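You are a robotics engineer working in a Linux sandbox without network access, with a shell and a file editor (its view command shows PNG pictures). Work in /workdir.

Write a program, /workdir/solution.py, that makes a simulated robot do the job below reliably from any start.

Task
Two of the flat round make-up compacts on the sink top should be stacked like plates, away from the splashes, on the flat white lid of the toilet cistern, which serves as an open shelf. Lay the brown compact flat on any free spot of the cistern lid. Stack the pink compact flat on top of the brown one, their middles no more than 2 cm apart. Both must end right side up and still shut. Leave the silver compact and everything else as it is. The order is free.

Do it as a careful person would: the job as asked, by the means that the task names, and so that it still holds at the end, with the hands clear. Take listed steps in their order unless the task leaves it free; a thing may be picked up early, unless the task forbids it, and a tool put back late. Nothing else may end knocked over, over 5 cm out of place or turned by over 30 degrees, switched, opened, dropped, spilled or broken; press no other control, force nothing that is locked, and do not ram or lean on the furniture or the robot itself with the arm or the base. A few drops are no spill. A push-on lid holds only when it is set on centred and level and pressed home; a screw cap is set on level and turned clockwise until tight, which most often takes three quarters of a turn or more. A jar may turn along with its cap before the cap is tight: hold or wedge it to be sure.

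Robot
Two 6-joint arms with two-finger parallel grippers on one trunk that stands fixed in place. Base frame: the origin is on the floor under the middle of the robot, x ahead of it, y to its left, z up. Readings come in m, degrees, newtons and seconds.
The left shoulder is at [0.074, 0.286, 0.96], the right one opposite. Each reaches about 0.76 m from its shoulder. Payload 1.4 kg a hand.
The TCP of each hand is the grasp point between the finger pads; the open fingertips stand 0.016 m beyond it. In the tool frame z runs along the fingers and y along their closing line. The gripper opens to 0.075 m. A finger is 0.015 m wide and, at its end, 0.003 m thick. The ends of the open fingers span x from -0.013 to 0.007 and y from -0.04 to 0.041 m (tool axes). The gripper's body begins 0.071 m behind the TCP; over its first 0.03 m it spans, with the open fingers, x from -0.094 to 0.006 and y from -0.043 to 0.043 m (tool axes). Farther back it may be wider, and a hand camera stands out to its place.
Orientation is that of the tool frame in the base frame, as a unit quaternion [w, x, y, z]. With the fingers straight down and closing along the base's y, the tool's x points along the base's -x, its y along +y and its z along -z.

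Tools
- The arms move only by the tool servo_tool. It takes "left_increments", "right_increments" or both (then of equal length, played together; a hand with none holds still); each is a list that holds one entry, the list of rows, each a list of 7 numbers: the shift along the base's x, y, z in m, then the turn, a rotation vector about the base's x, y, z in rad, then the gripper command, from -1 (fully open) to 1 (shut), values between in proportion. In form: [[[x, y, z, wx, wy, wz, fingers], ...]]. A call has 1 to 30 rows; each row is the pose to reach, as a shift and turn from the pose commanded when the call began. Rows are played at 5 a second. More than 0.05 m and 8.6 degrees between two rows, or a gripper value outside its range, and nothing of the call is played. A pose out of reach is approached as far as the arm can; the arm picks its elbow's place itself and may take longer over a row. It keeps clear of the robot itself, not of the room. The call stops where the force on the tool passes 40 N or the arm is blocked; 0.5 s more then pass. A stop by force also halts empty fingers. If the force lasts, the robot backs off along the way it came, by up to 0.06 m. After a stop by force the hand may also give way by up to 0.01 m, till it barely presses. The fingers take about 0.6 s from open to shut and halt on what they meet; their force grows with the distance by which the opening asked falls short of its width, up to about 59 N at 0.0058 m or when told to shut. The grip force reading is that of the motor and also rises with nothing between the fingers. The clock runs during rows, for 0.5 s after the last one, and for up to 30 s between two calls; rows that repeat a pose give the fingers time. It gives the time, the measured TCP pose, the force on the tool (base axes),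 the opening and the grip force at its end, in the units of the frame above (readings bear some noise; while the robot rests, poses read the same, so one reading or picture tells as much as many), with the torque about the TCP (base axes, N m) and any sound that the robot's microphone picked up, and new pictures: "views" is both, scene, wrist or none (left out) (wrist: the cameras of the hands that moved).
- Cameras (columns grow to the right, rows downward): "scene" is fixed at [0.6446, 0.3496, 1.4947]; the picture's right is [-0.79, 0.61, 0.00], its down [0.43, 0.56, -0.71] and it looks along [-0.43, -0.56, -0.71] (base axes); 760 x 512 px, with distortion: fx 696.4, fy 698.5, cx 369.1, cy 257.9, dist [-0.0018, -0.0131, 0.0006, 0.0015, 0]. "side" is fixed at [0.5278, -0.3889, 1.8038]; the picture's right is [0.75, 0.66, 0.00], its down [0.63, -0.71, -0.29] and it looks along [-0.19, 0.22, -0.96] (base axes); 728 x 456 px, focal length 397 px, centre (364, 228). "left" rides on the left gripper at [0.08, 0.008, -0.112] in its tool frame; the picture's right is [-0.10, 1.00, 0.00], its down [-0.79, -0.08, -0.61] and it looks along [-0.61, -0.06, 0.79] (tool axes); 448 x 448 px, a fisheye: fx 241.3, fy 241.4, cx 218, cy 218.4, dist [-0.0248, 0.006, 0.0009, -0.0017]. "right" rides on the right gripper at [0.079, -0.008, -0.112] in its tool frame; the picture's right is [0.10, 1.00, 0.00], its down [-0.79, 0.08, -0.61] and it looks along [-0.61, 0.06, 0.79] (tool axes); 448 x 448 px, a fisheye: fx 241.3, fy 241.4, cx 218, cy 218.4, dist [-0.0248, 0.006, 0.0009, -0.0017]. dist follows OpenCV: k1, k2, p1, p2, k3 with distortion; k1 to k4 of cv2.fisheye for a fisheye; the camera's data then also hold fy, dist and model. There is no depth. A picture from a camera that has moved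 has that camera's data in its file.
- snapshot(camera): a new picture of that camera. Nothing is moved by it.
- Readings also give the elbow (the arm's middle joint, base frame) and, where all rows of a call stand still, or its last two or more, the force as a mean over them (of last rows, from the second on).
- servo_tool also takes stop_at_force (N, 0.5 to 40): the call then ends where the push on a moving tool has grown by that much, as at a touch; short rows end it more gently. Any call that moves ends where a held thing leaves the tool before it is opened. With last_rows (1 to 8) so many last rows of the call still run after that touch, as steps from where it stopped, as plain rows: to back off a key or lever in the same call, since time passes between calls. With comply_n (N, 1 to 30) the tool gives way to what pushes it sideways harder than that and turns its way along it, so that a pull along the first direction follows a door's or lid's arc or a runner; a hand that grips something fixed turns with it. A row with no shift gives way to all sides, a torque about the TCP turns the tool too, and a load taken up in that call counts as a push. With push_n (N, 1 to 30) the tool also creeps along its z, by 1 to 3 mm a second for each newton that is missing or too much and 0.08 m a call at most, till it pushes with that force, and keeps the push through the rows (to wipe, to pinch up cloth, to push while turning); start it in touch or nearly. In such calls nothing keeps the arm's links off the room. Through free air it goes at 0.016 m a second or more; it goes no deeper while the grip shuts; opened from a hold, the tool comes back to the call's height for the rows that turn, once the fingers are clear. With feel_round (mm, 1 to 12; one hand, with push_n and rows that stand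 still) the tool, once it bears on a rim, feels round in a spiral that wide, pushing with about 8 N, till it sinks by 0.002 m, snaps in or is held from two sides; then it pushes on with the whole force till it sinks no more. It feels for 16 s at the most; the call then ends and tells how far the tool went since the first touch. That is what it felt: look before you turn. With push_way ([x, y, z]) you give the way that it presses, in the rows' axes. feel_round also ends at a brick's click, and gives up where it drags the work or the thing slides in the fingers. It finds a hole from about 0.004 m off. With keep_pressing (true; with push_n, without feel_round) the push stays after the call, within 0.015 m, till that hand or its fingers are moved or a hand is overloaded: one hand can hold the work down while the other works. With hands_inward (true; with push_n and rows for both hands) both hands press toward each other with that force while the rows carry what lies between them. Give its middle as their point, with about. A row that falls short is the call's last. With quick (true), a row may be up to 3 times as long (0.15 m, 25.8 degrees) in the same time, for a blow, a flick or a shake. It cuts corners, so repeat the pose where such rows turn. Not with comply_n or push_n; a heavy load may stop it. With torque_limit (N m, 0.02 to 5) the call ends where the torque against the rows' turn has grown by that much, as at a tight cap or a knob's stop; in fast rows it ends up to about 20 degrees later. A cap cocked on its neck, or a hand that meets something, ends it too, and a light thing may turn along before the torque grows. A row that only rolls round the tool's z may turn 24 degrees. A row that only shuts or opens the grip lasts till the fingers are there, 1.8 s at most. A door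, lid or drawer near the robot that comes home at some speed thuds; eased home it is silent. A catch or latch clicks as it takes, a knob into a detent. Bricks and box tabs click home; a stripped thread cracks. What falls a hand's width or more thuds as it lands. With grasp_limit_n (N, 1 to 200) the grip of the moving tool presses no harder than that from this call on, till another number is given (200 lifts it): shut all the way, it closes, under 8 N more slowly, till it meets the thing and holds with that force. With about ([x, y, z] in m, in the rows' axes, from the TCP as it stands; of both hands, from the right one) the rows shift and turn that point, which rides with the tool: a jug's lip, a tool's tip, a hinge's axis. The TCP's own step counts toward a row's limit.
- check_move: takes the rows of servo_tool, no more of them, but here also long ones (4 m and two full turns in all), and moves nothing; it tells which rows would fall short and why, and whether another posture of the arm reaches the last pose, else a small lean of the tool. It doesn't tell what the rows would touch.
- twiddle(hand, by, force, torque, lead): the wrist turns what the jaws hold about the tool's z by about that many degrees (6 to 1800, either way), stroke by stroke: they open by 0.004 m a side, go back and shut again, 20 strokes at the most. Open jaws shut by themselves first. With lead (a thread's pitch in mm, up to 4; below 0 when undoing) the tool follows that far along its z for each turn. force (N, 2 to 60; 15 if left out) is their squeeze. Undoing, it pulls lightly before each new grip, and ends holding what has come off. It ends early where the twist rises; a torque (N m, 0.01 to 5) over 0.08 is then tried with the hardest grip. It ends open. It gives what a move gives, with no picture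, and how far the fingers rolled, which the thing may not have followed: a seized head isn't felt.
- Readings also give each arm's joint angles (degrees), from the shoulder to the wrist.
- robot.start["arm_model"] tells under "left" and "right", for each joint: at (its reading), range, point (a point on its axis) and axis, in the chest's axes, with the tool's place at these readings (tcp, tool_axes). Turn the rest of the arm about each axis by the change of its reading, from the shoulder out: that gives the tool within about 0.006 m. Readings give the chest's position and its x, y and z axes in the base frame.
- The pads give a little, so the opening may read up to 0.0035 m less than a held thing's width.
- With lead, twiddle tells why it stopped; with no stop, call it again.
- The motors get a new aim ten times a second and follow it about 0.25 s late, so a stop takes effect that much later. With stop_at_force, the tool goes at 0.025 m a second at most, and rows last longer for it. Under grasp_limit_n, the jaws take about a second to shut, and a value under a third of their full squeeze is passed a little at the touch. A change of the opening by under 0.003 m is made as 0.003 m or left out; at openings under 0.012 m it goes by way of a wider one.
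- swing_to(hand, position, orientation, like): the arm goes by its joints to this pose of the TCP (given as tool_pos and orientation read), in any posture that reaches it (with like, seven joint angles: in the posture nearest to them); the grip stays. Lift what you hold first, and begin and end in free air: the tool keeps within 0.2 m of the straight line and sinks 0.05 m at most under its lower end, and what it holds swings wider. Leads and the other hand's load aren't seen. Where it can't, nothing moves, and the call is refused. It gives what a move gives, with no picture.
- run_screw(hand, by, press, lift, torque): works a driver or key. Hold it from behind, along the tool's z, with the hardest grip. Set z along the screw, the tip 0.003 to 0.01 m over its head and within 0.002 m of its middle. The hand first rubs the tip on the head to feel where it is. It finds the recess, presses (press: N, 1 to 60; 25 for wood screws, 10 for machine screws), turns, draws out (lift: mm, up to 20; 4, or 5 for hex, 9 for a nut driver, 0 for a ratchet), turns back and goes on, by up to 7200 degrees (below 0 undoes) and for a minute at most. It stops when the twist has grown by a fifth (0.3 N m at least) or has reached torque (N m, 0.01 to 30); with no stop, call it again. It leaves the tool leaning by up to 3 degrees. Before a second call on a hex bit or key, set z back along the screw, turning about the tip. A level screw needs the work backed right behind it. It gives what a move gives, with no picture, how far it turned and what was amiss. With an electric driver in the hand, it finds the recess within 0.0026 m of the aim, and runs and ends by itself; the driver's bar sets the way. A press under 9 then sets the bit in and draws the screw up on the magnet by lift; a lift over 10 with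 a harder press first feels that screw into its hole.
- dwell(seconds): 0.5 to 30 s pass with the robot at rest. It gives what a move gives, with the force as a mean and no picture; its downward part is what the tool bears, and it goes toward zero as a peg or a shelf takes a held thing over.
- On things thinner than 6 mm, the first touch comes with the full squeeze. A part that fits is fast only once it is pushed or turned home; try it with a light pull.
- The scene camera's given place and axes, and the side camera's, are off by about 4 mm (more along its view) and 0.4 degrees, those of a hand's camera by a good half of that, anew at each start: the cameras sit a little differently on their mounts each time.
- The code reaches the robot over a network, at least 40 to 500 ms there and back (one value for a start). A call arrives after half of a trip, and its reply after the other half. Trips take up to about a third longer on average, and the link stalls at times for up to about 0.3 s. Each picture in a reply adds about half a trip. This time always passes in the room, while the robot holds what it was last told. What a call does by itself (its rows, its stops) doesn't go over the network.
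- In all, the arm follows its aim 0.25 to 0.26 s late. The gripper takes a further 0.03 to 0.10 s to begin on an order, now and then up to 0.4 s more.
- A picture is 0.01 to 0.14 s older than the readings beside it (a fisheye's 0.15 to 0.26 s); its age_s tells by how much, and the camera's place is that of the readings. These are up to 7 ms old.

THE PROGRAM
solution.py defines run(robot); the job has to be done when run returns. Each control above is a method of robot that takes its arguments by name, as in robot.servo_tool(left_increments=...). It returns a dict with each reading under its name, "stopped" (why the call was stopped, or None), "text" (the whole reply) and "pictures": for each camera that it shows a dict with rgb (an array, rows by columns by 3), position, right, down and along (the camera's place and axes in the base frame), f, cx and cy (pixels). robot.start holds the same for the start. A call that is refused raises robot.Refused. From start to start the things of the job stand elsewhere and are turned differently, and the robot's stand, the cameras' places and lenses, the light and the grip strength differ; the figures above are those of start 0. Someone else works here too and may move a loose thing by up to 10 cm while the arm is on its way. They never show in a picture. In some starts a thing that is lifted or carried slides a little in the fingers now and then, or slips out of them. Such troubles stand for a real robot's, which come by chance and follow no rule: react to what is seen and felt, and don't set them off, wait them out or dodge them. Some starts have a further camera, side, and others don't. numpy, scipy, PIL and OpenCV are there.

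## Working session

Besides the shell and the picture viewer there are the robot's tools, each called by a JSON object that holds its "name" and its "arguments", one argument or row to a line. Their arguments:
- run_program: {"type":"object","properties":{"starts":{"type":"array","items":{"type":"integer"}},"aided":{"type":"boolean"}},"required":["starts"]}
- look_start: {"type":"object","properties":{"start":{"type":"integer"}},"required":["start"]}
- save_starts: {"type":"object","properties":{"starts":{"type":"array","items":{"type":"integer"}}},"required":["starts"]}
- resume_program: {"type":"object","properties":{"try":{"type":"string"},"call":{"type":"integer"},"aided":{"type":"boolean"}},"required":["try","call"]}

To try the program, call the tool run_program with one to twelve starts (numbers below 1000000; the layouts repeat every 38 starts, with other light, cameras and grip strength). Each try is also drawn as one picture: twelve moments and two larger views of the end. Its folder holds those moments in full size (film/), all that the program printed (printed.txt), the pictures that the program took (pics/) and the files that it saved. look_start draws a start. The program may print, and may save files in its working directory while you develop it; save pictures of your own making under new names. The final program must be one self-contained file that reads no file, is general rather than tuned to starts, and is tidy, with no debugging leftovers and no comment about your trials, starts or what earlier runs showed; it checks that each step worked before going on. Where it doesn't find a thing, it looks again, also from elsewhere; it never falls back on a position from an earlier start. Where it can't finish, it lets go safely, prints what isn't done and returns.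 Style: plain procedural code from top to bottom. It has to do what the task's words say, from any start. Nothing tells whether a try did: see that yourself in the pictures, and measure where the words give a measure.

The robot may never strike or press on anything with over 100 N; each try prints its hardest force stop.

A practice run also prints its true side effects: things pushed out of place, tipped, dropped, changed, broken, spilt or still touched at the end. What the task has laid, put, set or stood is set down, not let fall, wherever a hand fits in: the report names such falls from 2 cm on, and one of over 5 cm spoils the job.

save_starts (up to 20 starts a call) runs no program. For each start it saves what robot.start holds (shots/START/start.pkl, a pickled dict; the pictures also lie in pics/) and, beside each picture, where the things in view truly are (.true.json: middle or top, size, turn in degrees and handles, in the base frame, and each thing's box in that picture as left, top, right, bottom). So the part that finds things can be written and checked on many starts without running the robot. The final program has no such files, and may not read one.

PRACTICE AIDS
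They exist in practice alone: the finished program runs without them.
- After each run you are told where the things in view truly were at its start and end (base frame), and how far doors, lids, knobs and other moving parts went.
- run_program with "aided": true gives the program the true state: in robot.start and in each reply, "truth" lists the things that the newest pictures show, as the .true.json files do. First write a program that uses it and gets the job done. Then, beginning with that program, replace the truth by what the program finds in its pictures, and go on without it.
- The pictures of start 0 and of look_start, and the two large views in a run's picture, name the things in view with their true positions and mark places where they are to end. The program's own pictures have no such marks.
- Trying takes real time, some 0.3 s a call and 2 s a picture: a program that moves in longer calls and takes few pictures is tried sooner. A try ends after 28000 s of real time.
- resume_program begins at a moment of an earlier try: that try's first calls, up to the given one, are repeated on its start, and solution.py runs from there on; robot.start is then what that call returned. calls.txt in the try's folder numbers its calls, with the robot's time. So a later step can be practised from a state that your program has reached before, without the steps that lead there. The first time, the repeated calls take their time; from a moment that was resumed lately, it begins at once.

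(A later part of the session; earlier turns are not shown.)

View /workdir/runs/013_start26/film.png

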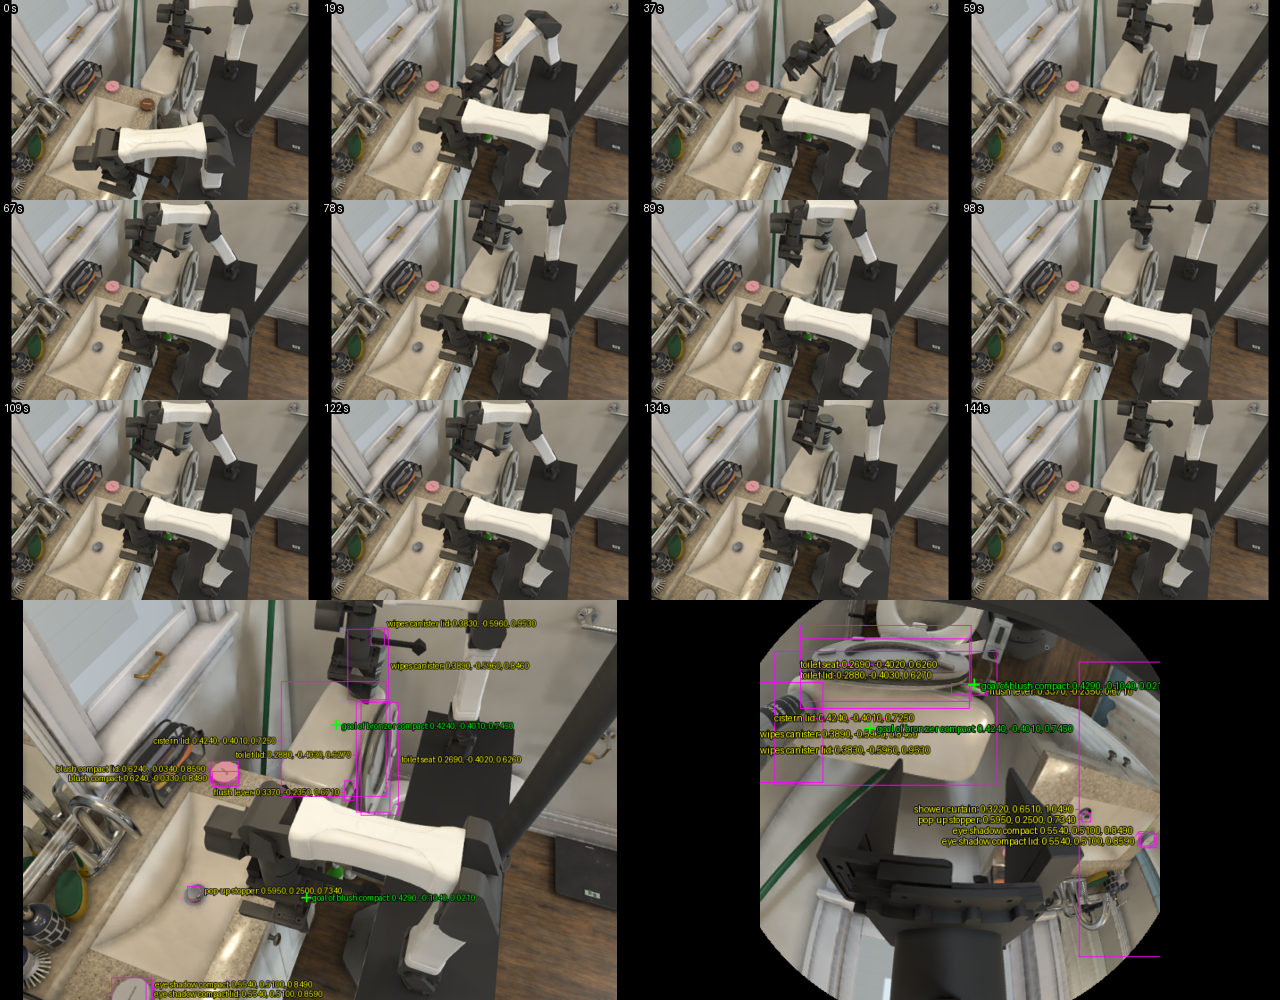

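```bash
cd /workdir && cat dev/build.sh && cat dev/vis.py
```

```text
#!/bin/bash
cd /workdir
cat dev/vis.py dev/shelf.py dev/act.py > solution.py
if [ "$1" = final ]; then python3 - <<'P'
import re
s=''.join(l for l in open('solution.py') if '# DEV' not in l)
s=re.sub(r'\n{4,}','\n\n\n',s)
open('solution.py','w').write(s)
P
fi
python3 -m pyflakes solution.py 2>/dev/null || python3 -m py_compile solution.py
import cv2
import numpy as np
from scipy.spatial.transform import Rotation

UP = np.array([0.0, 0.0, 1.0])
RADIUS, THICK, GROOVE = 0.035, 0.0175, 0.0116
PROFILE = [(0.034, 0.0), (0.035, 0.001), (0.035, 0.0155), (0.0333, 0.0175)]
COUNTER_Z, CISTERN_Z, CISTERN_WIDTH = 0.844, 0.745, 0.216
CELL = 0.005
FIXED, RIDING = np.array([0, 0, 2, 2, 2]), np.array([0, 0, 0, 0.2, 0.2])

SHOULDER = {"left": np.array([0.06, 0.3, 0.96]), "right": np.array([0.06, -0.3, 0.96])}
REST = {"left": np.array([0.27, 0.3, 1.04]), "right": np.array([0.31, -0.22, 1.04])}
HEADINGS = {"left": (-40, 15), "right": (-25, 40)}
LOOKOUTS = [((0.42, -0.1, 1.03), 20), ((0.36, -0.22, 1.04), 0), ((0.46, -0.03, 1.0), -15), ((0.33, -0.33, 1.06), 25)]
TRAVEL_Z, LIFT = 0.96, 0.035
GAPS = (0.12, 0.06, 0.025, 0.025, 0.002, 0.002, 0.002, 0.002)
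TIP = np.array([0.006, 0.0, 0.0168])
OPEN, SHUT, SQUEEZE = -1.0, 1.0, 50


def unit(v):
    return v / np.linalg.norm(v, axis=-1, keepdims=True)


def compass(count):
    turn = np.linspace(0, 2 * np.pi, count, endpoint=False)
    return np.stack([np.cos(turn), np.sin(turn)], 1)


def plan_axes(yaw):
    return np.array([[np.cos(yaw), np.sin(yaw)], [-np.sin(yaw), np.cos(yaw)]])


def project(cam, points):
    """Pixels (..., 2) of base-frame points (..., 3)."""
    d = np.asarray(points, float) - cam["position"]
    x, y, z = d @ cam["right"], d @ cam["down"], d @ cam["along"]
    k = cam.get("dist", np.zeros(5))
    if cam.get("model") == "fisheye":
        r = np.hypot(x, y) + 1e-9
        t = np.arctan2(r, z)
        t2 = t * t
        gain = t * (1 + t2 * (k[0] + t2 * (k[1] + t2 * (k[2] + t2 * k[3])))) / r
        u, v = x * gain, y * gain
    else:
        a, b = np.clip(x / np.maximum(z, 1e-3), -1.5, 1.5), np.clip(y / np.maximum(z, 1e-3), -1.5, 1.5)
        r2 = a * a + b * b
        gain = 1 + r2 * (k[0] + r2 * (k[1] + r2 * k[4]))
        u = a * gain + 2 * k[2] * a * b + k[3] * (r2 + 2 * a * a)
        v = b * gain + k[2] * (r2 + 2 * b * b) + 2 * k[3] * a * b
    return np.stack([cam["f"] * u + cam["cx"], cam.get("fy", cam["f"]) * v + cam["cy"]], -1)


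def sample(image, pixels):
    """Values of a float picture at pixels (..., 2); 0 outside it."""
    flat = pixels.reshape(-1, 2).astype(np.float32)
    grid = np.resize(flat, (-(-len(flat) // 256), 256, 2))
    values = cv2.remap(image, grid, None, cv2.INTER_LINEAR)
    return values.reshape(-1, *image.shape[2:])[:len(flat)].reshape(pixels.shape[:-1] + image.shape[2:])


def shades(rgb):
    """Redness, yellowness and brightness, as logarithms, so that light and colour cast only shift them."""
    r, g, b = np.moveaxis(np.log(np.maximum(rgb, 0) + 8.0), -1, 0)
    return r - g, g - b, (r + g) / 2


def tint(rgb, colour, own=4.3):
    """A value that is higher on a compact of this colour, and of the brightness own, than on what surrounds it."""
    red, yellow, bright = shades(rgb)
    if colour == "pink":
        return 0.8 * red - 0.6 * yellow + 0.4 * np.clip(bright - min(own - 0.15, 4.7), -0.5, 0)
    return red + 0.3 * yellow - 0.25 * np.clip(bright - own, -0.2, 1.0)


def has_colour(rgb, colour):
    red, yellow, bright = shades(rgb)
    if colour == "pink":
        return (red - yellow > 0.14) & (red > 0.1) & (yellow < 0.17) & (bright > 4.0)
    return (red > 0.1) & (yellow > 0.0) & (red + yellow > np.clip(0.5 * bright - 1.9, 0.2, 0.4)) & (bright < 5.1)


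def candidates(cam, colour, places, count):
    """Those of the places (n, 3) where a compact of this colour would stand out best from its ground."""
    picture = cv2.GaussianBlur(cam["rgb"].astype(np.float32), (0, 0), 1.2)
    tints = tint(picture, colour).astype(np.float32)
    coloured = has_colour(picture, colour).astype(np.float32)
    share = sample(cv2.blur(coloured, (9, 9)), project(cam, places + UP * THICK * 0.7))
    places = places[share > 0.2]
    if not len(places):
        return []
    out = compass(20) @ level_axes(UP)
    behind = (places - cam["position"]) @ out.T > 0
    rim = places[:, None] + behind[..., None] * UP * THICK
    inner, outer = project(cam, rim + out * (RADIUS - 0.007)), project(cam, rim + out * (RADIUS + 0.007))
    seen = ~hidden(cam, rim + out * RADIUS)
    count_seen = np.maximum(seen.sum(1), 15)
    step = np.clip(sample(tints, inner) - sample(tints, outer), -0.1, 0.2)
    score = (step * seen).sum(1) * (sample(coloured, inner) * seen).sum(1) / count_seen ** 2
    best = []
    while len(best) < count and score.max() > 0.03:
        best.append(places[score.argmax()])
        score[np.linalg.norm((places - best[-1])[:, :2], axis=1) < 0.03] = 0
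    return best


def level_axes(normal):
    """Two axes in the plane with this normal, close to the base's x and y."""
    second = unit(np.cross(normal, [1.0, 0.0, 0.0]))
    return np.stack([np.cross(second, normal), second])


def surface(foot, normal):
    """Points on the rims of a compact whose underside has its middle at foot."""
    ring = compass(120) @ level_axes(normal)
    return np.concatenate([foot + r * ring + h * normal for r, h in PROFILE])


def outline(cam, foot, normal, ways):
    """For each direction in the picture, the compact's outermost pixel and the point that it shows."""
    points = surface(foot, normal)
    pixels = project(cam, points)
    outermost = (pixels @ ways.T).argmax(0)
    return pixels[outermost], points[outermost]


def cover(cam, point_sets):
    """A mask of the pixels that these convex bodies take up."""
    mask = np.zeros(cam["rgb"].shape[:2], np.float32)
    for points in point_sets:
        cv2.fillConvexPoly(mask, cv2.convexHull(np.round(project(cam, points)).astype(np.int32)), 1.0)
    return cv2.dilate(mask, np.ones((7, 7)))


def hidden(cam, points):
    """Which of the points lie behind the camera's own fingers or behind another compact."""
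    pixels = project(cam, points)
    rows, columns = cam["rgb"].shape[:2]
    unseen = ((pixels < 2) | (pixels > [columns - 3, rows - 3])).any(-1)
    if "fingers" in cam:
        aside = np.abs((points - cam["tcp"]) @ cam["closing"]) > cam["width"] / 2 + 0.001
        unseen |= aside & (sample(cam["fingers"], pixels) > 0)
    if "screen" in cam:
        unseen |= sample(cam["screen"], pixels) > 0
    return unseen


def robust_step(guess, misses, slopes, weight, firmness, scale):
    """Solves misses + slopes @ step = 0, paying little heed to misses beyond scale; firmness pulls the result to 0."""
    step = np.zeros(len(guess))
    for _ in range(8):
        w = weight / (1 + ((misses + slopes @ step) / scale) ** 2) ** 1.5
        step = -np.linalg.solve(slopes.T @ (slopes * w[:, None]) + np.diag(firmness ** 2 + 1e-4),
                                slopes.T @ (w * misses) + firmness ** 2 * guess)
    return guess + step


def peaks(strength, steps):
    """Where along each search line its strength is highest: the index, and the place to a fraction of a step."""
    peak = strength.argmax(1)
    near = (np.abs(np.arange(strength.shape[1]) - peak[:, None]) <= 2) * strength ** 2 + 1e-12
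    return (np.arange(len(peak)), peak), (near * steps).sum(1) / near.sum(1)


def search_lines(picture, pixels, ways, window):
    """The colours along short lines through the pixels, the steps that they stand for, and a bias to the middle."""
    steps = np.arange(-window - 2, window + 2.1, 0.5)
    lines, across = pixels[:, None] + steps[:, None] * ways[:, None], ways[:, None, ::-1] * [1, -1]
    colours = np.mean([sample(picture, lines + s * across) for s in (-2, -1, 0, 1, 2)], 0)
    return colours, steps[4:-4], np.exp(-0.5 * (steps[4:-4] / window) ** 2)


def find_rim(picture, colour, pixels, ways, window):
    """How far out along ways the compact's colour ends, and how plainly."""
    colours, steps, bias = search_lines(picture, pixels, ways, window)
    tints = tint(colours, colour, np.median(shades(colours[:, 0])[2]))
    fall = np.maximum(tints[:, :-8] - tints[:, 8:], 0)
    slope = np.linalg.norm(colours[:, 3:-5] - colours[:, 5:-3], axis=-1) / (colours[:, 4:-4].mean(-1) + 30)
    peak, shift = peaks(fall * np.sqrt(slope) * bias, steps)
    return shift, np.clip(fall[peak] / 0.08, 0, 1)


def find_groove(picture, pixels, ways, window):
    """How far along ways the dark line between lid and base lies, and how plainly."""
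    colours, steps, bias = search_lines(picture, pixels, ways, window)
    bright = shades(colours)[2]
    depth = np.maximum(np.minimum(bright[:, :-8], bright[:, 8:]) - bright[:, 4:-4], 0)
    peak, shift = peaks(depth * bias, steps)
    return shift, np.clip(depth[peak] / 0.06 - 0.2, 0, 1)


def fit_compact(cam, colour, foot, normal, firmness, windows=(12, 10, 7, 4, 2.5, 2)):
    """Fits the compact's outline and groove to the picture; firmness says how far its axis and height are known."""
    picture = cv2.GaussianBlur(cam["rgb"].astype(np.float32), (0, 0), 0.7)
    fine, leans = compass(360), level_axes(normal)
    toward = unit(leans @ (cam["position"] - foot))
    front = compass(48)[np.argsort(compass(48) @ toward)[-18:]]
    side_on = "fingers" in cam and unit(cam["position"] - foot) @ normal < 0.56
    guess = np.zeros(5)

    def posed(g):
        return foot + g[:3] * 0.001, unit(normal + np.radians(g[3:]) @ leans)

    def groove(g, turn=0.0):
        middle, axis = posed(g)
        return middle + GROOVE * axis + RADIUS * front @ plan_axes(turn) @ level_axes(axis)

    for window in windows:
        rim, points = outline(cam, *posed(guess), fine)
        length = np.cumsum(np.minimum(np.linalg.norm(rim - np.roll(rim, 1, 0), axis=1), 4) + 0.05)
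        chosen = np.searchsorted(length, np.linspace(0, length[-1], 64, endpoint=False))
        window = max(2.0, window * min(1.0, length[-1] / 250))
        line = project(cam, groove(guess))
        ways, crossings = fine[chosen], unit(project(cam, groove(guess, 0.01)) - line)[:, ::-1] * [1, -1]
        shifts, weight = np.concatenate([find_rim(picture, colour, rim[chosen], ways, window),
                                         find_groove(picture, line, crossings, window)], 1)
        seen = np.concatenate([~hidden(cam, points[chosen]), 2.0 * side_on * ~hidden(cam, groove(guess))])

        def places(g):
            return np.concatenate([(outline(cam, *posed(g), ways)[0] * ways).sum(1),
                                   (project(cam, groove(g)) * crossings).sum(1)])

        found = places(guess) + shifts
        slopes = np.stack([places(guess + 0.2 * e) - places(guess - 0.2 * e) for e in np.eye(5)], 1) / 0.4
        guess = robust_step(guess, -shifts, slopes, weight * seen, firmness * max(1, window / 3), window / 2)
    quality = np.sum(weight * seen * (np.abs(places(guess) - found) < 1.0)) / max(seen.sum(), 44)
    return {"foot": posed(guess)[0], "normal": posed(guess)[1], "quality": quality}


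def read_lid(cam, fit):
    """The lid's colour (None if it is hidden) and the heading of its lettering. The tab sits square to that."""
    steps = np.arange(-0.028, 0.0281, 0.001)
    flat = np.stack(np.meshgrid(steps, steps, indexing="ij"), -1).reshape(-1, 2)
    flat = flat[np.linalg.norm(flat, axis=1) <= 0.028]
    points = fit["foot"] + THICK * fit["normal"] + flat @ level_axes(fit["normal"])
    seen = ~hidden(cam, points)
    if seen.mean() < 0.3:
        return None, 0.0
    flat, colours = flat[seen], sample(cam["rgb"].astype(np.float32), project(cam, points[seen]))
    bright = shades(colours)[2]
    x, y = flat.T / 0.028
    terms = np.stack([x * 0 + 1, x, y, x * x, x * y, y * y], 1)
    marks = robust_step(np.zeros(6), np.median(bright) - bright, terms, np.ones(len(x)), np.ones(6), 0.06)
    marks = np.abs(bright - np.median(bright) - terms @ marks)
    headings = np.radians(np.arange(0, 180, 3))
    along, across = flat @ [np.cos(headings), np.sin(headings)], flat @ [-np.sin(headings), np.cos(headings)]
    band = np.exp(-0.5 * (across / 0.003) ** 2) * (np.abs(along) < 0.018) * (np.abs(along) > 0.004)
    ink = marks @ band / (band.sum(0) + 1e-6)
    return np.median(colours, 0), headings[ink.argmax()]


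def best_fit(cam, colour, normal, fits):
    """The fit that matches best, leans least from normal and has the right lid, with its lettering; or None."""
    for fit in sorted(fits, key=lambda fit: 0.6 * np.linalg.norm(fit["normal"] - normal) - fit["quality"]):
        rgb, fit["lettering"] = read_lid(cam, fit)
        red, yellow, bright = shades(np.zeros(3) if rgb is None else rgb)
        if colour == "brown" and red - yellow > 0.15 and bright > 4.8:
            continue
        return fit
    return None


def grid(low, high, step, heights):
    axes = np.arange(low[0], high[0], step), np.arange(low[1], high[1], step), heights
    return np.stack(np.meshgrid(*axes, indexing="ij"), -1).reshape(-1, 3)


FINGER_FACE = [(0.006, 0.0168), (-0.007, 0.0168), (-0.0155, 0.007), (-0.026, -0.009), (-0.05, -0.045), (0.006, -0.06)]
FINGER_BACK = [(0.0168, 0.0028), (0.014, 0.0033), (0.0, 0.0058), (-0.01, 0.008), (-0.02, 0.0121), (-0.04, 0.0207),
               (-0.06, 0.026)]


def finger_edges(side, width):
    """The inner and the outer edge of a finger, as its camera sees them, in tool axes."""
    inner = np.array([(x, side * (width / 2 + 0.0005), z) for x, z in FINGER_FACE])
    outer = np.array([(0.006, side * (width / 2 + thick), z) for z, thick in FINGER_BACK])
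    return inner, outer


def pose(reading, hand):
    w, x, y, z = reading[hand + "_orientation"]
    return np.array(reading[hand + "_tool_pos"], float), Rotation.from_quat([x, y, z, w]).as_matrix()


def hand_view(reading, hand, mount):
    """The hand's picture, with the camera's place corrected by mount and with a mask of the fingers."""
    tcp, axes = pose(reading, hand)
    width = reading[hand + "_width"]
    cam = dict(reading["pictures"][hand], tcp=tcp, closing=axes[:, 1], width=width)
    cam["position"] = cam["position"] + axes @ mount
    cam["fingers"] = cover(cam, [tcp + np.concatenate(finger_edges(side, width)) @ axes.T for side in (-1, 1)])
    return cam


def measure_mount(reading, hand):
    """How far the hand's camera sits off its given place (tool axes), from where the open fingers show."""
    tcp, axes = pose(reading, hand)
    cam = reading["pictures"][hand]
    grey = cv2.GaussianBlur(cam["rgb"].astype(np.float32).mean(2), (0, 0), 0.8)
    starts, ends, turns = [], [], []
    for side in (-1, 1):
        inner, outer = finger_edges(side, reading[hand + "_width"])
        for edge, turn in ((inner[:4], -side), (outer[:6], side)):
            starts += list(edge[:-1])
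            ends += list(edge[1:])
            turns += [turn] * (len(edge) - 1)
    starts, ends = tcp + np.array(starts) @ axes.T, tcp + np.array(ends) @ axes.T
    points = np.concatenate([starts + share * (ends - starts) for share in (0.2, 0.4, 0.6, 0.8)])
    ways = unit(project(cam, ends) - project(cam, starts))[:, ::-1] * [1, -1] * np.array(turns)[:, None]
    ways = np.tile(ways, (4, 1))
    guess = np.zeros(3)

    def shown(g):
        return project(cam, points - axes @ g * 0.001)

    for window in (10, 6, 3, 2):
        steps = np.arange(-window - 1, window + 1.1, 0.25)
        lines = sample(grey, shown(guess)[:, None] + steps[:, None] * ways[:, None])
        rise = np.maximum(lines[:, 8:] - lines[:, :-8], 0) * (lines[:, :-8] < 150)
        near = (np.abs(np.arange(rise.shape[1]) - rise.argmax(1)[:, None]) <= 3) * rise ** 2 + 1e-9
        misses = -(near * steps[4:-4]).sum(1) / near.sum(1)
        weight = np.clip((rise.max(1) - 4) / 12, 0, 1)
        slopes = np.stack([((shown(guess + e) - shown(guess)) * ways).sum(1) for e in np.eye(3)], 1)
        guess = robust_step(guess, misses, slopes, weight, np.full(3, 0.25), window / 3)
    return guess * 0.001
```

```bash
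cd /workdir && cat dev/shelf.py && cat dev/act.py
```

```text
def top_view(cam, height):
    """The picture laid flat on a level plane, as logarithms; a fourth layer tells where the fingers don't hide it."""
    pixels = project(cam, grid((0.0, -1.0), (1.0, 0.2), CELL, [height])).reshape(round(1.0 / CELL), -1, 2)
    picture = cv2.GaussianBlur(cam["rgb"].astype(np.float32), (0, 0), 1.0)
    logs = cv2.GaussianBlur(np.log(sample(picture, pixels) + 8.0), (0, 0), 0.6)
    shown = 1 - sample(cam["fingers"], pixels) if "fingers" in cam else np.ones(logs.shape[:2], np.float32)
    return np.dstack([logs, cv2.erode(shown, np.ones((3, 3)))])


def at(view, places):
    """Values of a top view at places (..., 2)."""
    return sample(view, (places - [0.0, -1.0])[..., ::-1] / CELL)


def evenness(view, patches):
    """For each patch of places (n, m, 2), the share that shows one colour, and that colour."""
    inside = at(view, patches)
    shown = inside[..., 3]
    colour = (inside[..., :3] * shown[..., None]).sum(1, keepdims=True) / (shown.sum(1)[:, None, None] + 1e-6)
    even = np.clip(2 - np.abs(inside[..., :3] - colour).max(2) / 0.12, 0, 1) * (colour.min(2) > 4.3)
    return (even * shown).sum(1) / np.maximum(shown.sum(1), 0.67 * shown.shape[1]), colour


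def cistern_scores(view, ends, yaw):
    """For each place (n, 2), how well the cistern lid would fit the top view with the middle of its left end there."""
    turn, half = plan_axes(yaw), CISTERN_WIDTH / 2
    even, colour = evenness(view, ends[:, None] + grid((-0.06, -0.25), (0.09, -0.02), 0.028, [0])[:, :2] @ turn)
    score = even ** 3
    for first, last, out, gap, floor in (((half, -0.05), (half, -0.28), (1, 0), 0.008, 0.1),
                                         ((-0.07, 0.0), (0.07, 0.0), (0, 1), 0.008, 0.1),
                                         ((-half, -0.04), (-half, -0.2), (-1, 0), 0.016, 0.5)):
        line = np.linspace(first, last, 12)
        deep, inner, outer = (at(view, ends[:, None] + (line + s * np.array(out)) @ turn) for s in (-0.025, -gap, gap))
        step = (inner - outer)[..., :3]
        edge = np.clip(np.maximum(step.mean(2), 0.4 * np.abs(step).max(2)) / 0.2, 0, 1)
        edge *= np.clip(2 - np.abs(deep[..., :3] - colour).max(2) / 0.2, 0, 1)
        shown = deep[..., 3] * outer[..., 3]
        score *= floor + (1 - floor) * (edge * shown).sum(1) / np.maximum(shown.sum(1), 7)
    return score


def find_cistern(cams):
    """The cistern lid (the middle of its left end, its axes and a free spot on it), or None."""
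    ends, yaws = grid((0.2, -0.4), (0.7, 0.1), 0.01, [0])[:, :2], np.radians(np.arange(-16, 17, 4))
    views, total = [top_view(cam, CISTERN_Z - 0.01) for cam in cams], 0
    for cam, view in zip(cams, views):
        scores = np.stack([cistern_scores(view, ends, yaw).reshape(50, 50) for yaw in yaws], -1).astype(np.float32)
        total = total + ((scores + 2 * cv2.dilate(scores, np.ones((5, 5)))) / 3 if "fingers" in cam else scores)
    cell, k = np.unravel_index(total.argmax(), (len(ends), len(yaws)))
    end, turn = ends[cell], plan_axes(yaws[k])
    spots = end + np.array([(0.0, -depth) for depth in (0.115, 0.15, 0.185, 0.22)]) @ turn
    disc = np.concatenate([radius * compass(16) for radius in (0.015, 0.035, 0.055)])
    free = np.max([evenness(view, spots[:, None] + disc)[0] for view in views], 0) > 0.93
    if total.max() < 0.45 or not free.any():
        return None
    return {"end": end, "axes": turn, "spot": np.append(spots[free.argmax()], CISTERN_Z)}


BOT = None  # DEV
def log(bot, tag, *words):  # DEV
    print(f"{bot['now']['t']:6.1f} {tag}", *[np.round(w, 4) if not isinstance(w, str) else w for w in words], file=bot["log"])  # DEV


def flat_way(yaw):
    return np.array([np.cos(yaw), np.sin(yaw), 0.0])


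def hand_axes(yaw, tilt, up=UP):
    """Tool axes with a level closing line and the fingers leaning out from straight down toward the heading yaw."""
    across = unit(np.cross(up, flat_way(yaw)))
    along = np.sin(tilt) * np.cross(across, up) - np.cos(tilt) * up
    return np.stack([np.cross(across, along), across, along], 1)


def heading(axes):
    return np.arctan2(-axes[0, 1], axes[1, 1])


def stretch(hand, tcp, axes):
    """The distance from shoulder to wrist for this pose; a straight arm has 0.516."""
    wrist = tcp + axes @ [-0.0434, 0.0, -0.1666] - SHOULDER[hand]
    out = unit(wrist * [1, 1, 0])
    link = unit(out * (axes[:, 2] @ out) + UP * axes[2, 2])
    return np.linalg.norm(wrist - 0.074 * link - 0.02 * out)


def play(bot, hand, rows, **options):
    rows = [[float(v) for v in row] + [bot["grip"][hand]] for row in rows]
    bot["now"] = bot["robot"].servo_tool(**{hand + "_increments": [rows]}, **options)
    bot["all"].append(bot["now"])  # DEV
    log(bot, f"  [{len(bot['all']) - 1}] {hand}", pose(bot["now"], hand)[0], "F", bot["now"][hand + "_contact_force"], "w", bot["now"][hand + "_width"], bot["now"][hand + "_finger_force"], str(bot["now"]["stopped"] or ""))  # DEV
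    if bot["now"]["stopped"]:
        raise RuntimeError(f"the {hand} arm stopped: {bot['now']['stopped']}")


def move(bot, hand, tcp, axes=None, step=0.03):
    """Goes straight from the measured pose to this one and comes to rest."""
    here, now_axes = pose(bot["now"], hand)
    turn = np.zeros(3) if axes is None else Rotation.from_matrix(axes @ now_axes.T).as_rotvec()
    change = np.concatenate([tcp - here, turn])
    count = int(np.clip(np.ceil(max(np.linalg.norm(tcp - here) / step, np.linalg.norm(turn) / 0.1)), 1, 28))
    play(bot, hand, [change * min(k / count, 1) for k in range(1, count + 3)])


def settle(bot, hand, tcp, axes, tolerance, step):
    """Moves, then takes up what the joints' friction has left over."""
    for _ in range(3):
        move(bot, hand, tcp, axes, step)
        if np.linalg.norm(pose(bot["now"], hand)[0] - tcp) < tolerance:
            break


def rise(bot, hand, height):
    tcp = pose(bot["now"], hand)[0]
    if tcp[2] < height - 0.01:
        move(bot, hand, np.append(tcp[:2], height), step=0.02)


def rest(bot, hand):
    """Takes the empty hand up and out of the way."""
    rise(bot, hand, TRAVEL_Z)
    move(bot, hand, REST[hand], hand_axes(0.0, 0.0), 0.04)


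def set_fingers(bot, hand, grip):
    bot["grip"][hand] = grip
    play(bot, hand, np.zeros((7, 6)), grasp_limit_n=SQUEEZE)


def holds(bot, hand):
    return bot["grip"][hand] == SHUT and bot["now"][hand + "_width"] > 0.055


def picture(bot, hand):
    """A picture from the hand at rest."""
    play(bot, hand, np.zeros((1, 6)), views="wrist")
    return hand_view(bot["now"], hand, bot["mount"][hand])


def cameras(bot):
    """The fixed cameras and the right hand's, from the newest reading."""
    fixed = [cam for name, cam in bot["now"]["pictures"].items() if name not in SHOULDER]
    return fixed + [hand_view(bot["now"], "right", bot["mount"]["right"])]


def search(bot, finder):
    """Gives finder new pictures, from one lookout after another, till it returns something."""
    for place, yaw in LOOKOUTS:
        rise(bot, "right", TRAVEL_Z)
        move(bot, "right", np.array(place), hand_axes(np.radians(yaw), np.radians(10)), 0.04)
        play(bot, "right", np.zeros((1, 6)), views="both")
        found = finder(cameras(bot))
        if found:
            return found
    return None


def survey(cams, colour):
    """The compact of this colour, anywhere on the sink top or the cistern lid, or None."""
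    fits = []
    for cam in cams:
        offsets, firmness = (np.arange(-0.03, 0.04, 0.012), RIDING) if "fingers" in cam else (np.zeros(1), FIXED)
        for low, high, height in (((0.25, -0.2), (0.85, 0.3), COUNTER_Z), ((0.2, -0.65), (0.65, -0.1), CISTERN_Z)):
            places = candidates(cam, colour, grid(low, high, 0.006, height + offsets), 3)
            fits.append(best_fit(cam, colour, UP, [fit_compact(cam, colour, p, UP, firmness) for p in places]))
    best = max(filter(None, fits), key=lambda fit: fit["quality"], default=None)
    return best if best and best["quality"] > 0.75 else None


def look(cam, colour, near, reaches=(0.03, 0.14)):
    """The compact near where it is expected, as a hand's camera sees it in the frame of that arm's readings, or None."""
    fits = [fit_compact(cam, colour, near["foot"], near["normal"], RIDING, windows) for windows in ((4, 3, 2), (9, 6, 4, 2.5, 2))]
    for reach in reaches:
        if max(fit["quality"] for fit in fits) > 0.88:
            break
        heights = near["foot"][2] + np.arange(-0.032, 0.033, 0.008) * min(1.0, reach / 0.03)
        places = grid(near["foot"] - reach, near["foot"] + reach, max(0.003, reach / 25), heights)
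        fits += [fit_compact(cam, colour, p, near["normal"], RIDING) for p in candidates(cam, colour, places, 3)]
    fit = best_fit(cam, colour, near["normal"], fits)
    if BOT: BOT["looks"].append((len(BOT["all"]) - 1, colour, dict(near), reaches, cam.get("screen") is not None and np.packbits(cam["screen"] > 0), fit and dict(fit)))  # DEV
    if BOT and fit: log(BOT, "look " + colour, fit["foot"], np.degrees(fit["normal"][:2]).round(1), "q", round(fit["quality"], 2), "text", np.degrees(fit["lettering"]), len(fits))  # DEV
    return fit if fit and fit["quality"] > 0.6 else None


def cistern_place(bot, point):
    """How far a point lies behind the cistern lid's middle line, and how far to the left of its left end."""
    return bot["cistern"]["axes"] @ (point[:2] - bot["cistern"]["end"])


def on_cistern(bot, point):
    across, along = cistern_place(bot, point)
    return abs(across) < 0.09 and -0.47 < along < -0.02


def cistern_heading(bot, point):
    """A heading at the cistern that keeps the hand's camera between the sink top and the raised toilet lid."""
    return np.arcsin(np.clip((cistern_place(bot, point)[1] + 0.047) / 0.135, -0.92, 0.0))


def grip_pose(fit, axes, gap=0.0):
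    """Where the TCP stands when the fingertips flank the compact's middle, or are still gap away along their line."""
    return fit["foot"] - axes @ (TIP + [0.0, 0.0, gap])


def plan_grasp(bot, hand, fit):
    """Heading and tilt of a grasp that keeps the fingers off the lid's tab, and how far it lies out of easy reach."""
    first, last = HEADINGS[hand]
    if on_cistern(bot, fit["foot"]):
        first, last = np.degrees(cistern_heading(bot, fit["foot"])) + [-10, 10]
    x, y, _ = fit["foot"] - SHOULDER[hand]
    plans = []
    for yaw in np.arange(first, last + 1, 5):
        for tilt in np.arange(44, 55, 2):
            axes = hand_axes(np.radians(yaw), np.radians(tilt), fit["normal"])
            beyond = max(0.0, stretch(hand, grip_pose(fit, axes), axes) - 0.5)
            tab = np.degrees(np.arccos(abs(np.cos(fit["lettering"] - np.radians(yaw)))))
            cost = 0.5 * abs(yaw - np.degrees(np.arctan2(y, x))) + 3 * max(0, 42 - tab) + 3 * tilt + 8000 * beyond
            plans.append((cost, np.radians(yaw), np.radians(tilt), beyond))
    return min(plans)[1:]


def better_hand(bot, fit):
    beyond = {hand: plan_grasp(bot, hand, fit)[2] for hand in SHOULDER}
    return "right" if beyond["right"] <= beyond["left"] + 0.008 else "left"


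def in_hand(bot, hand, fit):
    """The compact's place in tool axes."""
    tcp, axes = pose(bot["now"], hand)
    return {"foot": (fit["foot"] - tcp) @ axes, "normal": fit["normal"] @ axes}


def bite(held):
    """How far down the compact's rim the fingers reach where it is widest."""
    tip = TIP - held["foot"]
    return PROFILE[2][1] - max(0.0, tip @ held["normal"]) - abs(tip @ np.cross([0, 1, 0], held["normal"]))


def close_in(bot, hand, colour, fit):
    """Approaches along the fingers' line, looking at each stage. Returns the compact and whether they flank it."""
    yaw, tilt, _ = plan_grasp(bot, hand, fit)
    rise(bot, hand, TRAVEL_Z)
    axes = hand_axes(yaw, tilt)
    move(bot, hand, np.append(grip_pose(fit, axes, GAPS[0])[:2], TRAVEL_Z), axes)
    gaps = list(GAPS)
    while gaps:
        gap = gaps.pop(0)
        axes = hand_axes(yaw, tilt, fit["normal"])
        settle(bot, hand, grip_pose(fit, axes, gap), axes, 0.0015 + gap / 10, 0.01 + gap / 6)
        last, fit = fit, look(picture(bot, hand), colour, fit)
        if fit is None:
            raise RuntimeError(f"the {colour} compact isn't in front of the hand")
        tcp, axes = pose(bot["now"], hand); off = tcp - grip_pose(fit, axes, gap)  # DEV
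        log(bot, "off", gap, (1000 * np.array([off @ flat_way(yaw), off @ axes[:, 1], off @ fit["normal"]])).round(1), "tips", np.round([(tcp + axes @ (TIP + [0, s * 0.0375, 0]) - fit["foot"]) @ fit["normal"] * 1000 for s in (-1, 1)], 1), "bite", round(1000 * bite(in_hand(bot, hand, fit)), 1))  # DEV
        if np.linalg.norm(fit["foot"] - last["foot"]) > 0.03 + gap / 4:
            log(bot, "MOVED", fit["foot"] - last["foot"])  # DEV
            return fit, False
        if gap == GAPS[0]:
            if hand == "right" and better_hand(bot, fit) == "left":
                return fit, False
            yaw, tilt, _ = plan_grasp(bot, hand, fit)
            log(bot, "plan", np.degrees([yaw, tilt]), _, "text", np.degrees(fit["lettering"]))  # DEV
        seen = in_hand(bot, hand, fit)
        if bite(seen) > 0.0115 or gap > GAPS[-1] and abs(seen["foot"][1]) < 0.004:
            gaps = [nearer for nearer in gaps if nearer < gap]
    return fit, True


def pick(bot, hand, colour, fit):
    """Grips the compact that the fingers flank and lifts it a little."""
    set_fingers(bot, hand, SHUT)
    if not holds(bot, hand):
        raise RuntimeError(f"the fingers missed the {colour} compact")
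    tcp, axes = pose(bot["now"], hand)
    bot["source"] = dict(fit, yaw=heading(axes))
    bot["held"] = dict(in_hand(bot, hand, fit), colour=colour)
    bot["held"]["foot"][1] = 0.0
    move(bot, hand, tcp + LIFT * UP, step=0.01)
    view_past_held(bot, hand)


def held_at(bot, hand):
    tcp, axes = pose(bot["now"], hand)
    return {"foot": tcp + axes @ bot["held"]["foot"], "normal": axes @ bot["held"]["normal"]}


def view_past_held(bot, hand):
    """Measures how the compact now sits in the fingers, and returns the picture with that compact masked."""
    cam, held = picture(bot, hand), bot["held"]
    check_held(bot, hand)
    fit = look(cam, held["colour"], held_at(bot, hand), (0.02,))
    if fit and bite(in_hand(bot, hand, fit)) > -0.004:
        held.update(in_hand(bot, hand, fit))
    log(bot, "held", (held["foot"] * 1000).round(1), np.degrees([np.arctan2(-held["normal"][0], -held["normal"][2]), held["normal"][1]]).round(1), "bite", round(1000 * bite(held), 1))  # DEV
    return dict(cam, screen=cover(cam, [surface(**held_at(bot, hand))]))


def check_held(bot, hand):
    if not holds(bot, hand):
        raise RuntimeError(f"the {bot['held']['colour']} compact slipped out of the fingers")


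def bring(bot, hand, foot, normal, yaw, tolerance):
    """Takes the held compact's underside to foot, square to normal."""
    held = bot["held"]
    axes = hand_axes(yaw, min(np.arctan2(-held["normal"][0], -held["normal"][2]), np.radians(56)), normal)
    settle(bot, hand, foot - axes @ held["foot"], axes, tolerance, 0.02)
    check_held(bot, hand)


def source_normal(bot, yaw):
    """The upright as the arm's readings have it at this heading, judged by how the held compact lay."""
    return Rotation.from_rotvec(UP * (yaw - bot["source"]["yaw"])).apply(bot["source"]["normal"])


def shallow(bot):
    """Whether the compact hangs so low in the fingers that it is worth a new grip."""
    return bite(bot["held"]) < 0.009 and bot["regrips"] < 7


def carry_to_edge(bot):
    """Takes the held compact along the sink top to where the gap to the cistern is narrow, and looks at the hold."""
    source, (x, y) = bot["source"], bot["cistern"]["end"]
    yaw = (source["yaw"] + cistern_heading(bot, bot["cistern"]["spot"])) / 2
    edge = np.array([min(x, source["foot"][0]), y + 0.14, source["foot"][2] + LIFT])
    bring(bot, "right", edge, source_normal(bot, yaw), yaw, 0.02)
    view_past_held(bot, "right")


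def touch_down(bot, hand, depth):
    """Lowers the held compact with a light push till it sinks no more, by depth at the most."""
    top = level = pose(bot["now"], hand)[0][2]
    while top - level < depth:
        play(bot, hand, np.zeros((6, 6)), push_n=3, push_way=[0, 0, -1])
        before, level = level, pose(bot["now"], hand)[0][2]
        if before - level < 0.0015:
            return
    raise RuntimeError("nothing bore the compact where it was to be set down")


def release(bot, hand):
    """Opens the fingers, draws them back and returns the compact as it is then seen to lie, or None."""
    (tcp, axes), left = pose(bot["now"], hand), held_at(bot, hand)
    set_fingers(bot, hand, OPEN)
    move(bot, hand, tcp + 0.07 * UP - 0.03 * flat_way(heading(axes)), step=0.01)
    return look(picture(bot, hand), bot["held"]["colour"], left)


def lay(bot, hand, foot, yaw, margin):
    """Sets the held compact down on a bare place whose height is known within margin, and returns it as it lies."""
    normal = source_normal(bot, yaw)
    bring(bot, hand, np.append(foot[:2], max(bot["source"]["foot"][2], foot[2]) + LIFT), normal, yaw, 0.02)
    bring(bot, hand, foot + margin * UP, normal, yaw, 0.01)
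    view_past_held(bot, hand)
    touch_down(bot, hand, 2 * margin + 0.01)
    return release(bot, hand)


def seat(top, base):
    """How far one compact lies aside of the other's middle (a vector), and how high over its lid."""
    apart = top["foot"] - base["foot"]
    height = apart @ base["normal"]
    return apart - height * base["normal"], height - THICK


def hover(bot, base, gap, aside=0.0):
    """Holds the pink compact gap over the brown one's lid."""
    foot = base["foot"] + (THICK + gap) * base["normal"] + aside
    bring(bot, "right", foot, base["normal"], cistern_heading(bot, base["foot"]), 0.0025 + gap / 10)


def stack(bot, known):
    """Centres the held pink compact over the brown one by sight, and sets it down."""
    base, gap = known["brown"], 0.05
    over = np.append(base["foot"][:2], bot["source"]["foot"][2] + LIFT)
    bring(bot, "right", over, base["normal"], cistern_heading(bot, over), 0.02)
    for _ in range(8):
        hover(bot, base, gap)
        base = known["brown"] = look(view_past_held(bot, "right"), "brown", base)
        if base is None or not on_cistern(bot, base["foot"]):
            raise RuntimeError("the brown compact doesn't show on the cistern lid")
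        aside, above = seat(held_at(bot, "right"), base)
        log(bot, "seat", (aside * 1000).round(1), above * 1000)  # DEV
        if np.linalg.norm(aside) < 0.006 and above < 0.022:
            break
        gap = 0.035 if np.linalg.norm(aside) > 0.02 else 0.016
    else:
        raise RuntimeError("the pink compact couldn't be centred over the brown one")
    # The soft arm gives way outward as it presses down, so the aim lies short by that much.
    aim = -0.008 * unit((base["foot"] - SHOULDER["right"]) * [1, 1, 0])
    for tries_left in (2, 1, 0):
        hover(bot, base, 0.005, aim)
        touch_down(bot, "right", 0.018)
        aside, _ = seat(held_at(bot, "right"), base)
        log(bot, "down", (aside * 1000).round(1), _ * 1000)  # DEV
        if np.linalg.norm(aside) < 0.008 or not tries_left:
            break
        aim = aim - aside
        move(bot, "right", pose(bot["now"], "right")[0] + 0.02 * UP, step=0.01)
    known["pink"] = release(bot, "right")
    if known["pink"]: log(bot, "final seat", (seat(known["pink"], base)[0] * 1000).round(1), seat(known["pink"], base)[1] * 1000)  # DEV


def brown_laid(bot, known):
    return bot["laid"] and known["brown"] is not None and on_cistern(bot, known["brown"]["foot"])


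def stacked(bot, known):
    if not brown_laid(bot, known) or known["pink"] is None:
        return False
    aside, above = seat(known["pink"], known["brown"])
    level = known["pink"]["normal"] @ known["brown"]["normal"] > np.cos(np.radians(6))
    return np.linalg.norm(aside) < 0.014 and abs(above) < 0.01 and level


def advance(bot, known):
    """Makes the next move of the job, and notes in known where it leaves the compacts."""
    bot["cistern"] = bot["cistern"] or search(bot, find_cistern)
    if bot["cistern"] is None:
        raise RuntimeError("no free spot on the cistern lid was found")
    colour = "pink" if brown_laid(bot, known) else "brown"
    fit, known[colour] = known[colour], None
    if fit is None:
        known[colour] = search(bot, lambda cams: survey(cams, colour))
        if known[colour] is None:
            raise RuntimeError(f"the {colour} compact wasn't found")
        return
    hand = better_hand(bot, fit)
    log(bot, "advance " + colour, fit["foot"], hand, [plan_grasp(bot, h, fit)[2] for h in SHOULDER])  # DEV
    fit, flanked = close_in(bot, hand, colour, fit)
    if not flanked:
        known[colour] = fit
        rest(bot, hand)
        return
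    pick(bot, hand, colour, fit)
    if hand == "right" and not on_cistern(bot, fit["foot"]) and not shallow(bot):
        carry_to_edge(bot)
    if shallow(bot):
        bot["regrips"] += 1
        log(bot, "TROUBLE regrip")  # DEV
        below = np.append(held_at(bot, hand)["foot"][:2], fit["foot"][2])
        known[colour] = lay(bot, hand, below, heading(pose(bot["now"], hand)[1]), 0.02)
        rest(bot, hand)
    elif hand == "left":
        # The right arm can't reach this one, so the left one sets it down nearer.
        known[colour] = lay(bot, hand, fit["foot"] - [0.12, 0.0, 0.0], bot["source"]["yaw"], 0.012)
        rest(bot, hand)
    elif colour == "pink":
        stack(bot, known)
    else:
        spot = bot["cistern"]["spot"]
        known["brown"] = lay(bot, hand, spot, cistern_heading(bot, spot), 0.035)
        bot["laid"] = True


def clear_hand(bot, hand, known):
    """Puts a compact that is still held back where it was taken, and takes the hand out of the way."""
    if holds(bot, hand):
        rise(bot, hand, COUNTER_Z + 0.06)
        known[bot["held"]["colour"]] = lay(bot, hand, bot["source"]["foot"], bot["source"]["yaw"], 0.012)
    elif bot["grip"][hand] == SHUT:
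        rise(bot, hand, pose(bot["now"], hand)[0][2] + 0.04)
        set_fingers(bot, hand, OPEN)
    rest(bot, hand)


def let_go(bot, known):
    """Frees both hands and parks them, with further tries where an arm is stopped."""
    for hand in SHOULDER:
        for _ in range(3):
            try:
                clear_hand(bot, hand, known)
                break
            except (RuntimeError, bot["robot"].Refused) as trouble:
                print(f"While clearing the {hand} hand: {trouble}.")


def run(robot):
    bot = {"robot": robot, "now": robot.start, "grip": {"left": OPEN, "right": OPEN}, "laid": False, "regrips": 0,
           "mount": {hand: measure_mount(robot.start, hand) for hand in SHOULDER}}
    global BOT; BOT = bot; bot.update(log=open("log.txt", "w", buffering=1), all=[robot.start], looks=[])  # DEV
    import pickle  # DEV
    cams = cameras(bot)
    known = {colour: survey(cams, colour) for colour in ("brown", "pink")}
    bot["cistern"] = find_cistern(cams)
    log(bot, "start", str(known), str(bot["cistern"]))  # DEV
    let_go(bot, known)
    troubles = 0
    for _ in range(32):
        try:
            advance(bot, known)
        except (RuntimeError, robot.Refused) as trouble:
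            print(f"Trouble: {trouble}.")
            log(bot, "TROUBLE " + str(trouble))  # DEV
            troubles += 1
            let_go(bot, known)
        if stacked(bot, known) or troubles == 8:
            break
    let_go(bot, known)
    if stacked(bot, known):
        print("Done: the brown compact lies on the cistern lid with the pink one on top.")
    elif brown_laid(bot, known):
        print("Not done: the brown compact lies on the cistern lid, but the pink one isn't stacked on it.")
    else:
        print("Not done: the brown compact isn't seen laid on the cistern lid, and the pink one isn't stacked on it.")
    pickle.dump(bot["all"], open("log.pkl", "wb")); pickle.dump(bot["looks"], open("looks.pkl", "wb"))  # DEV
```

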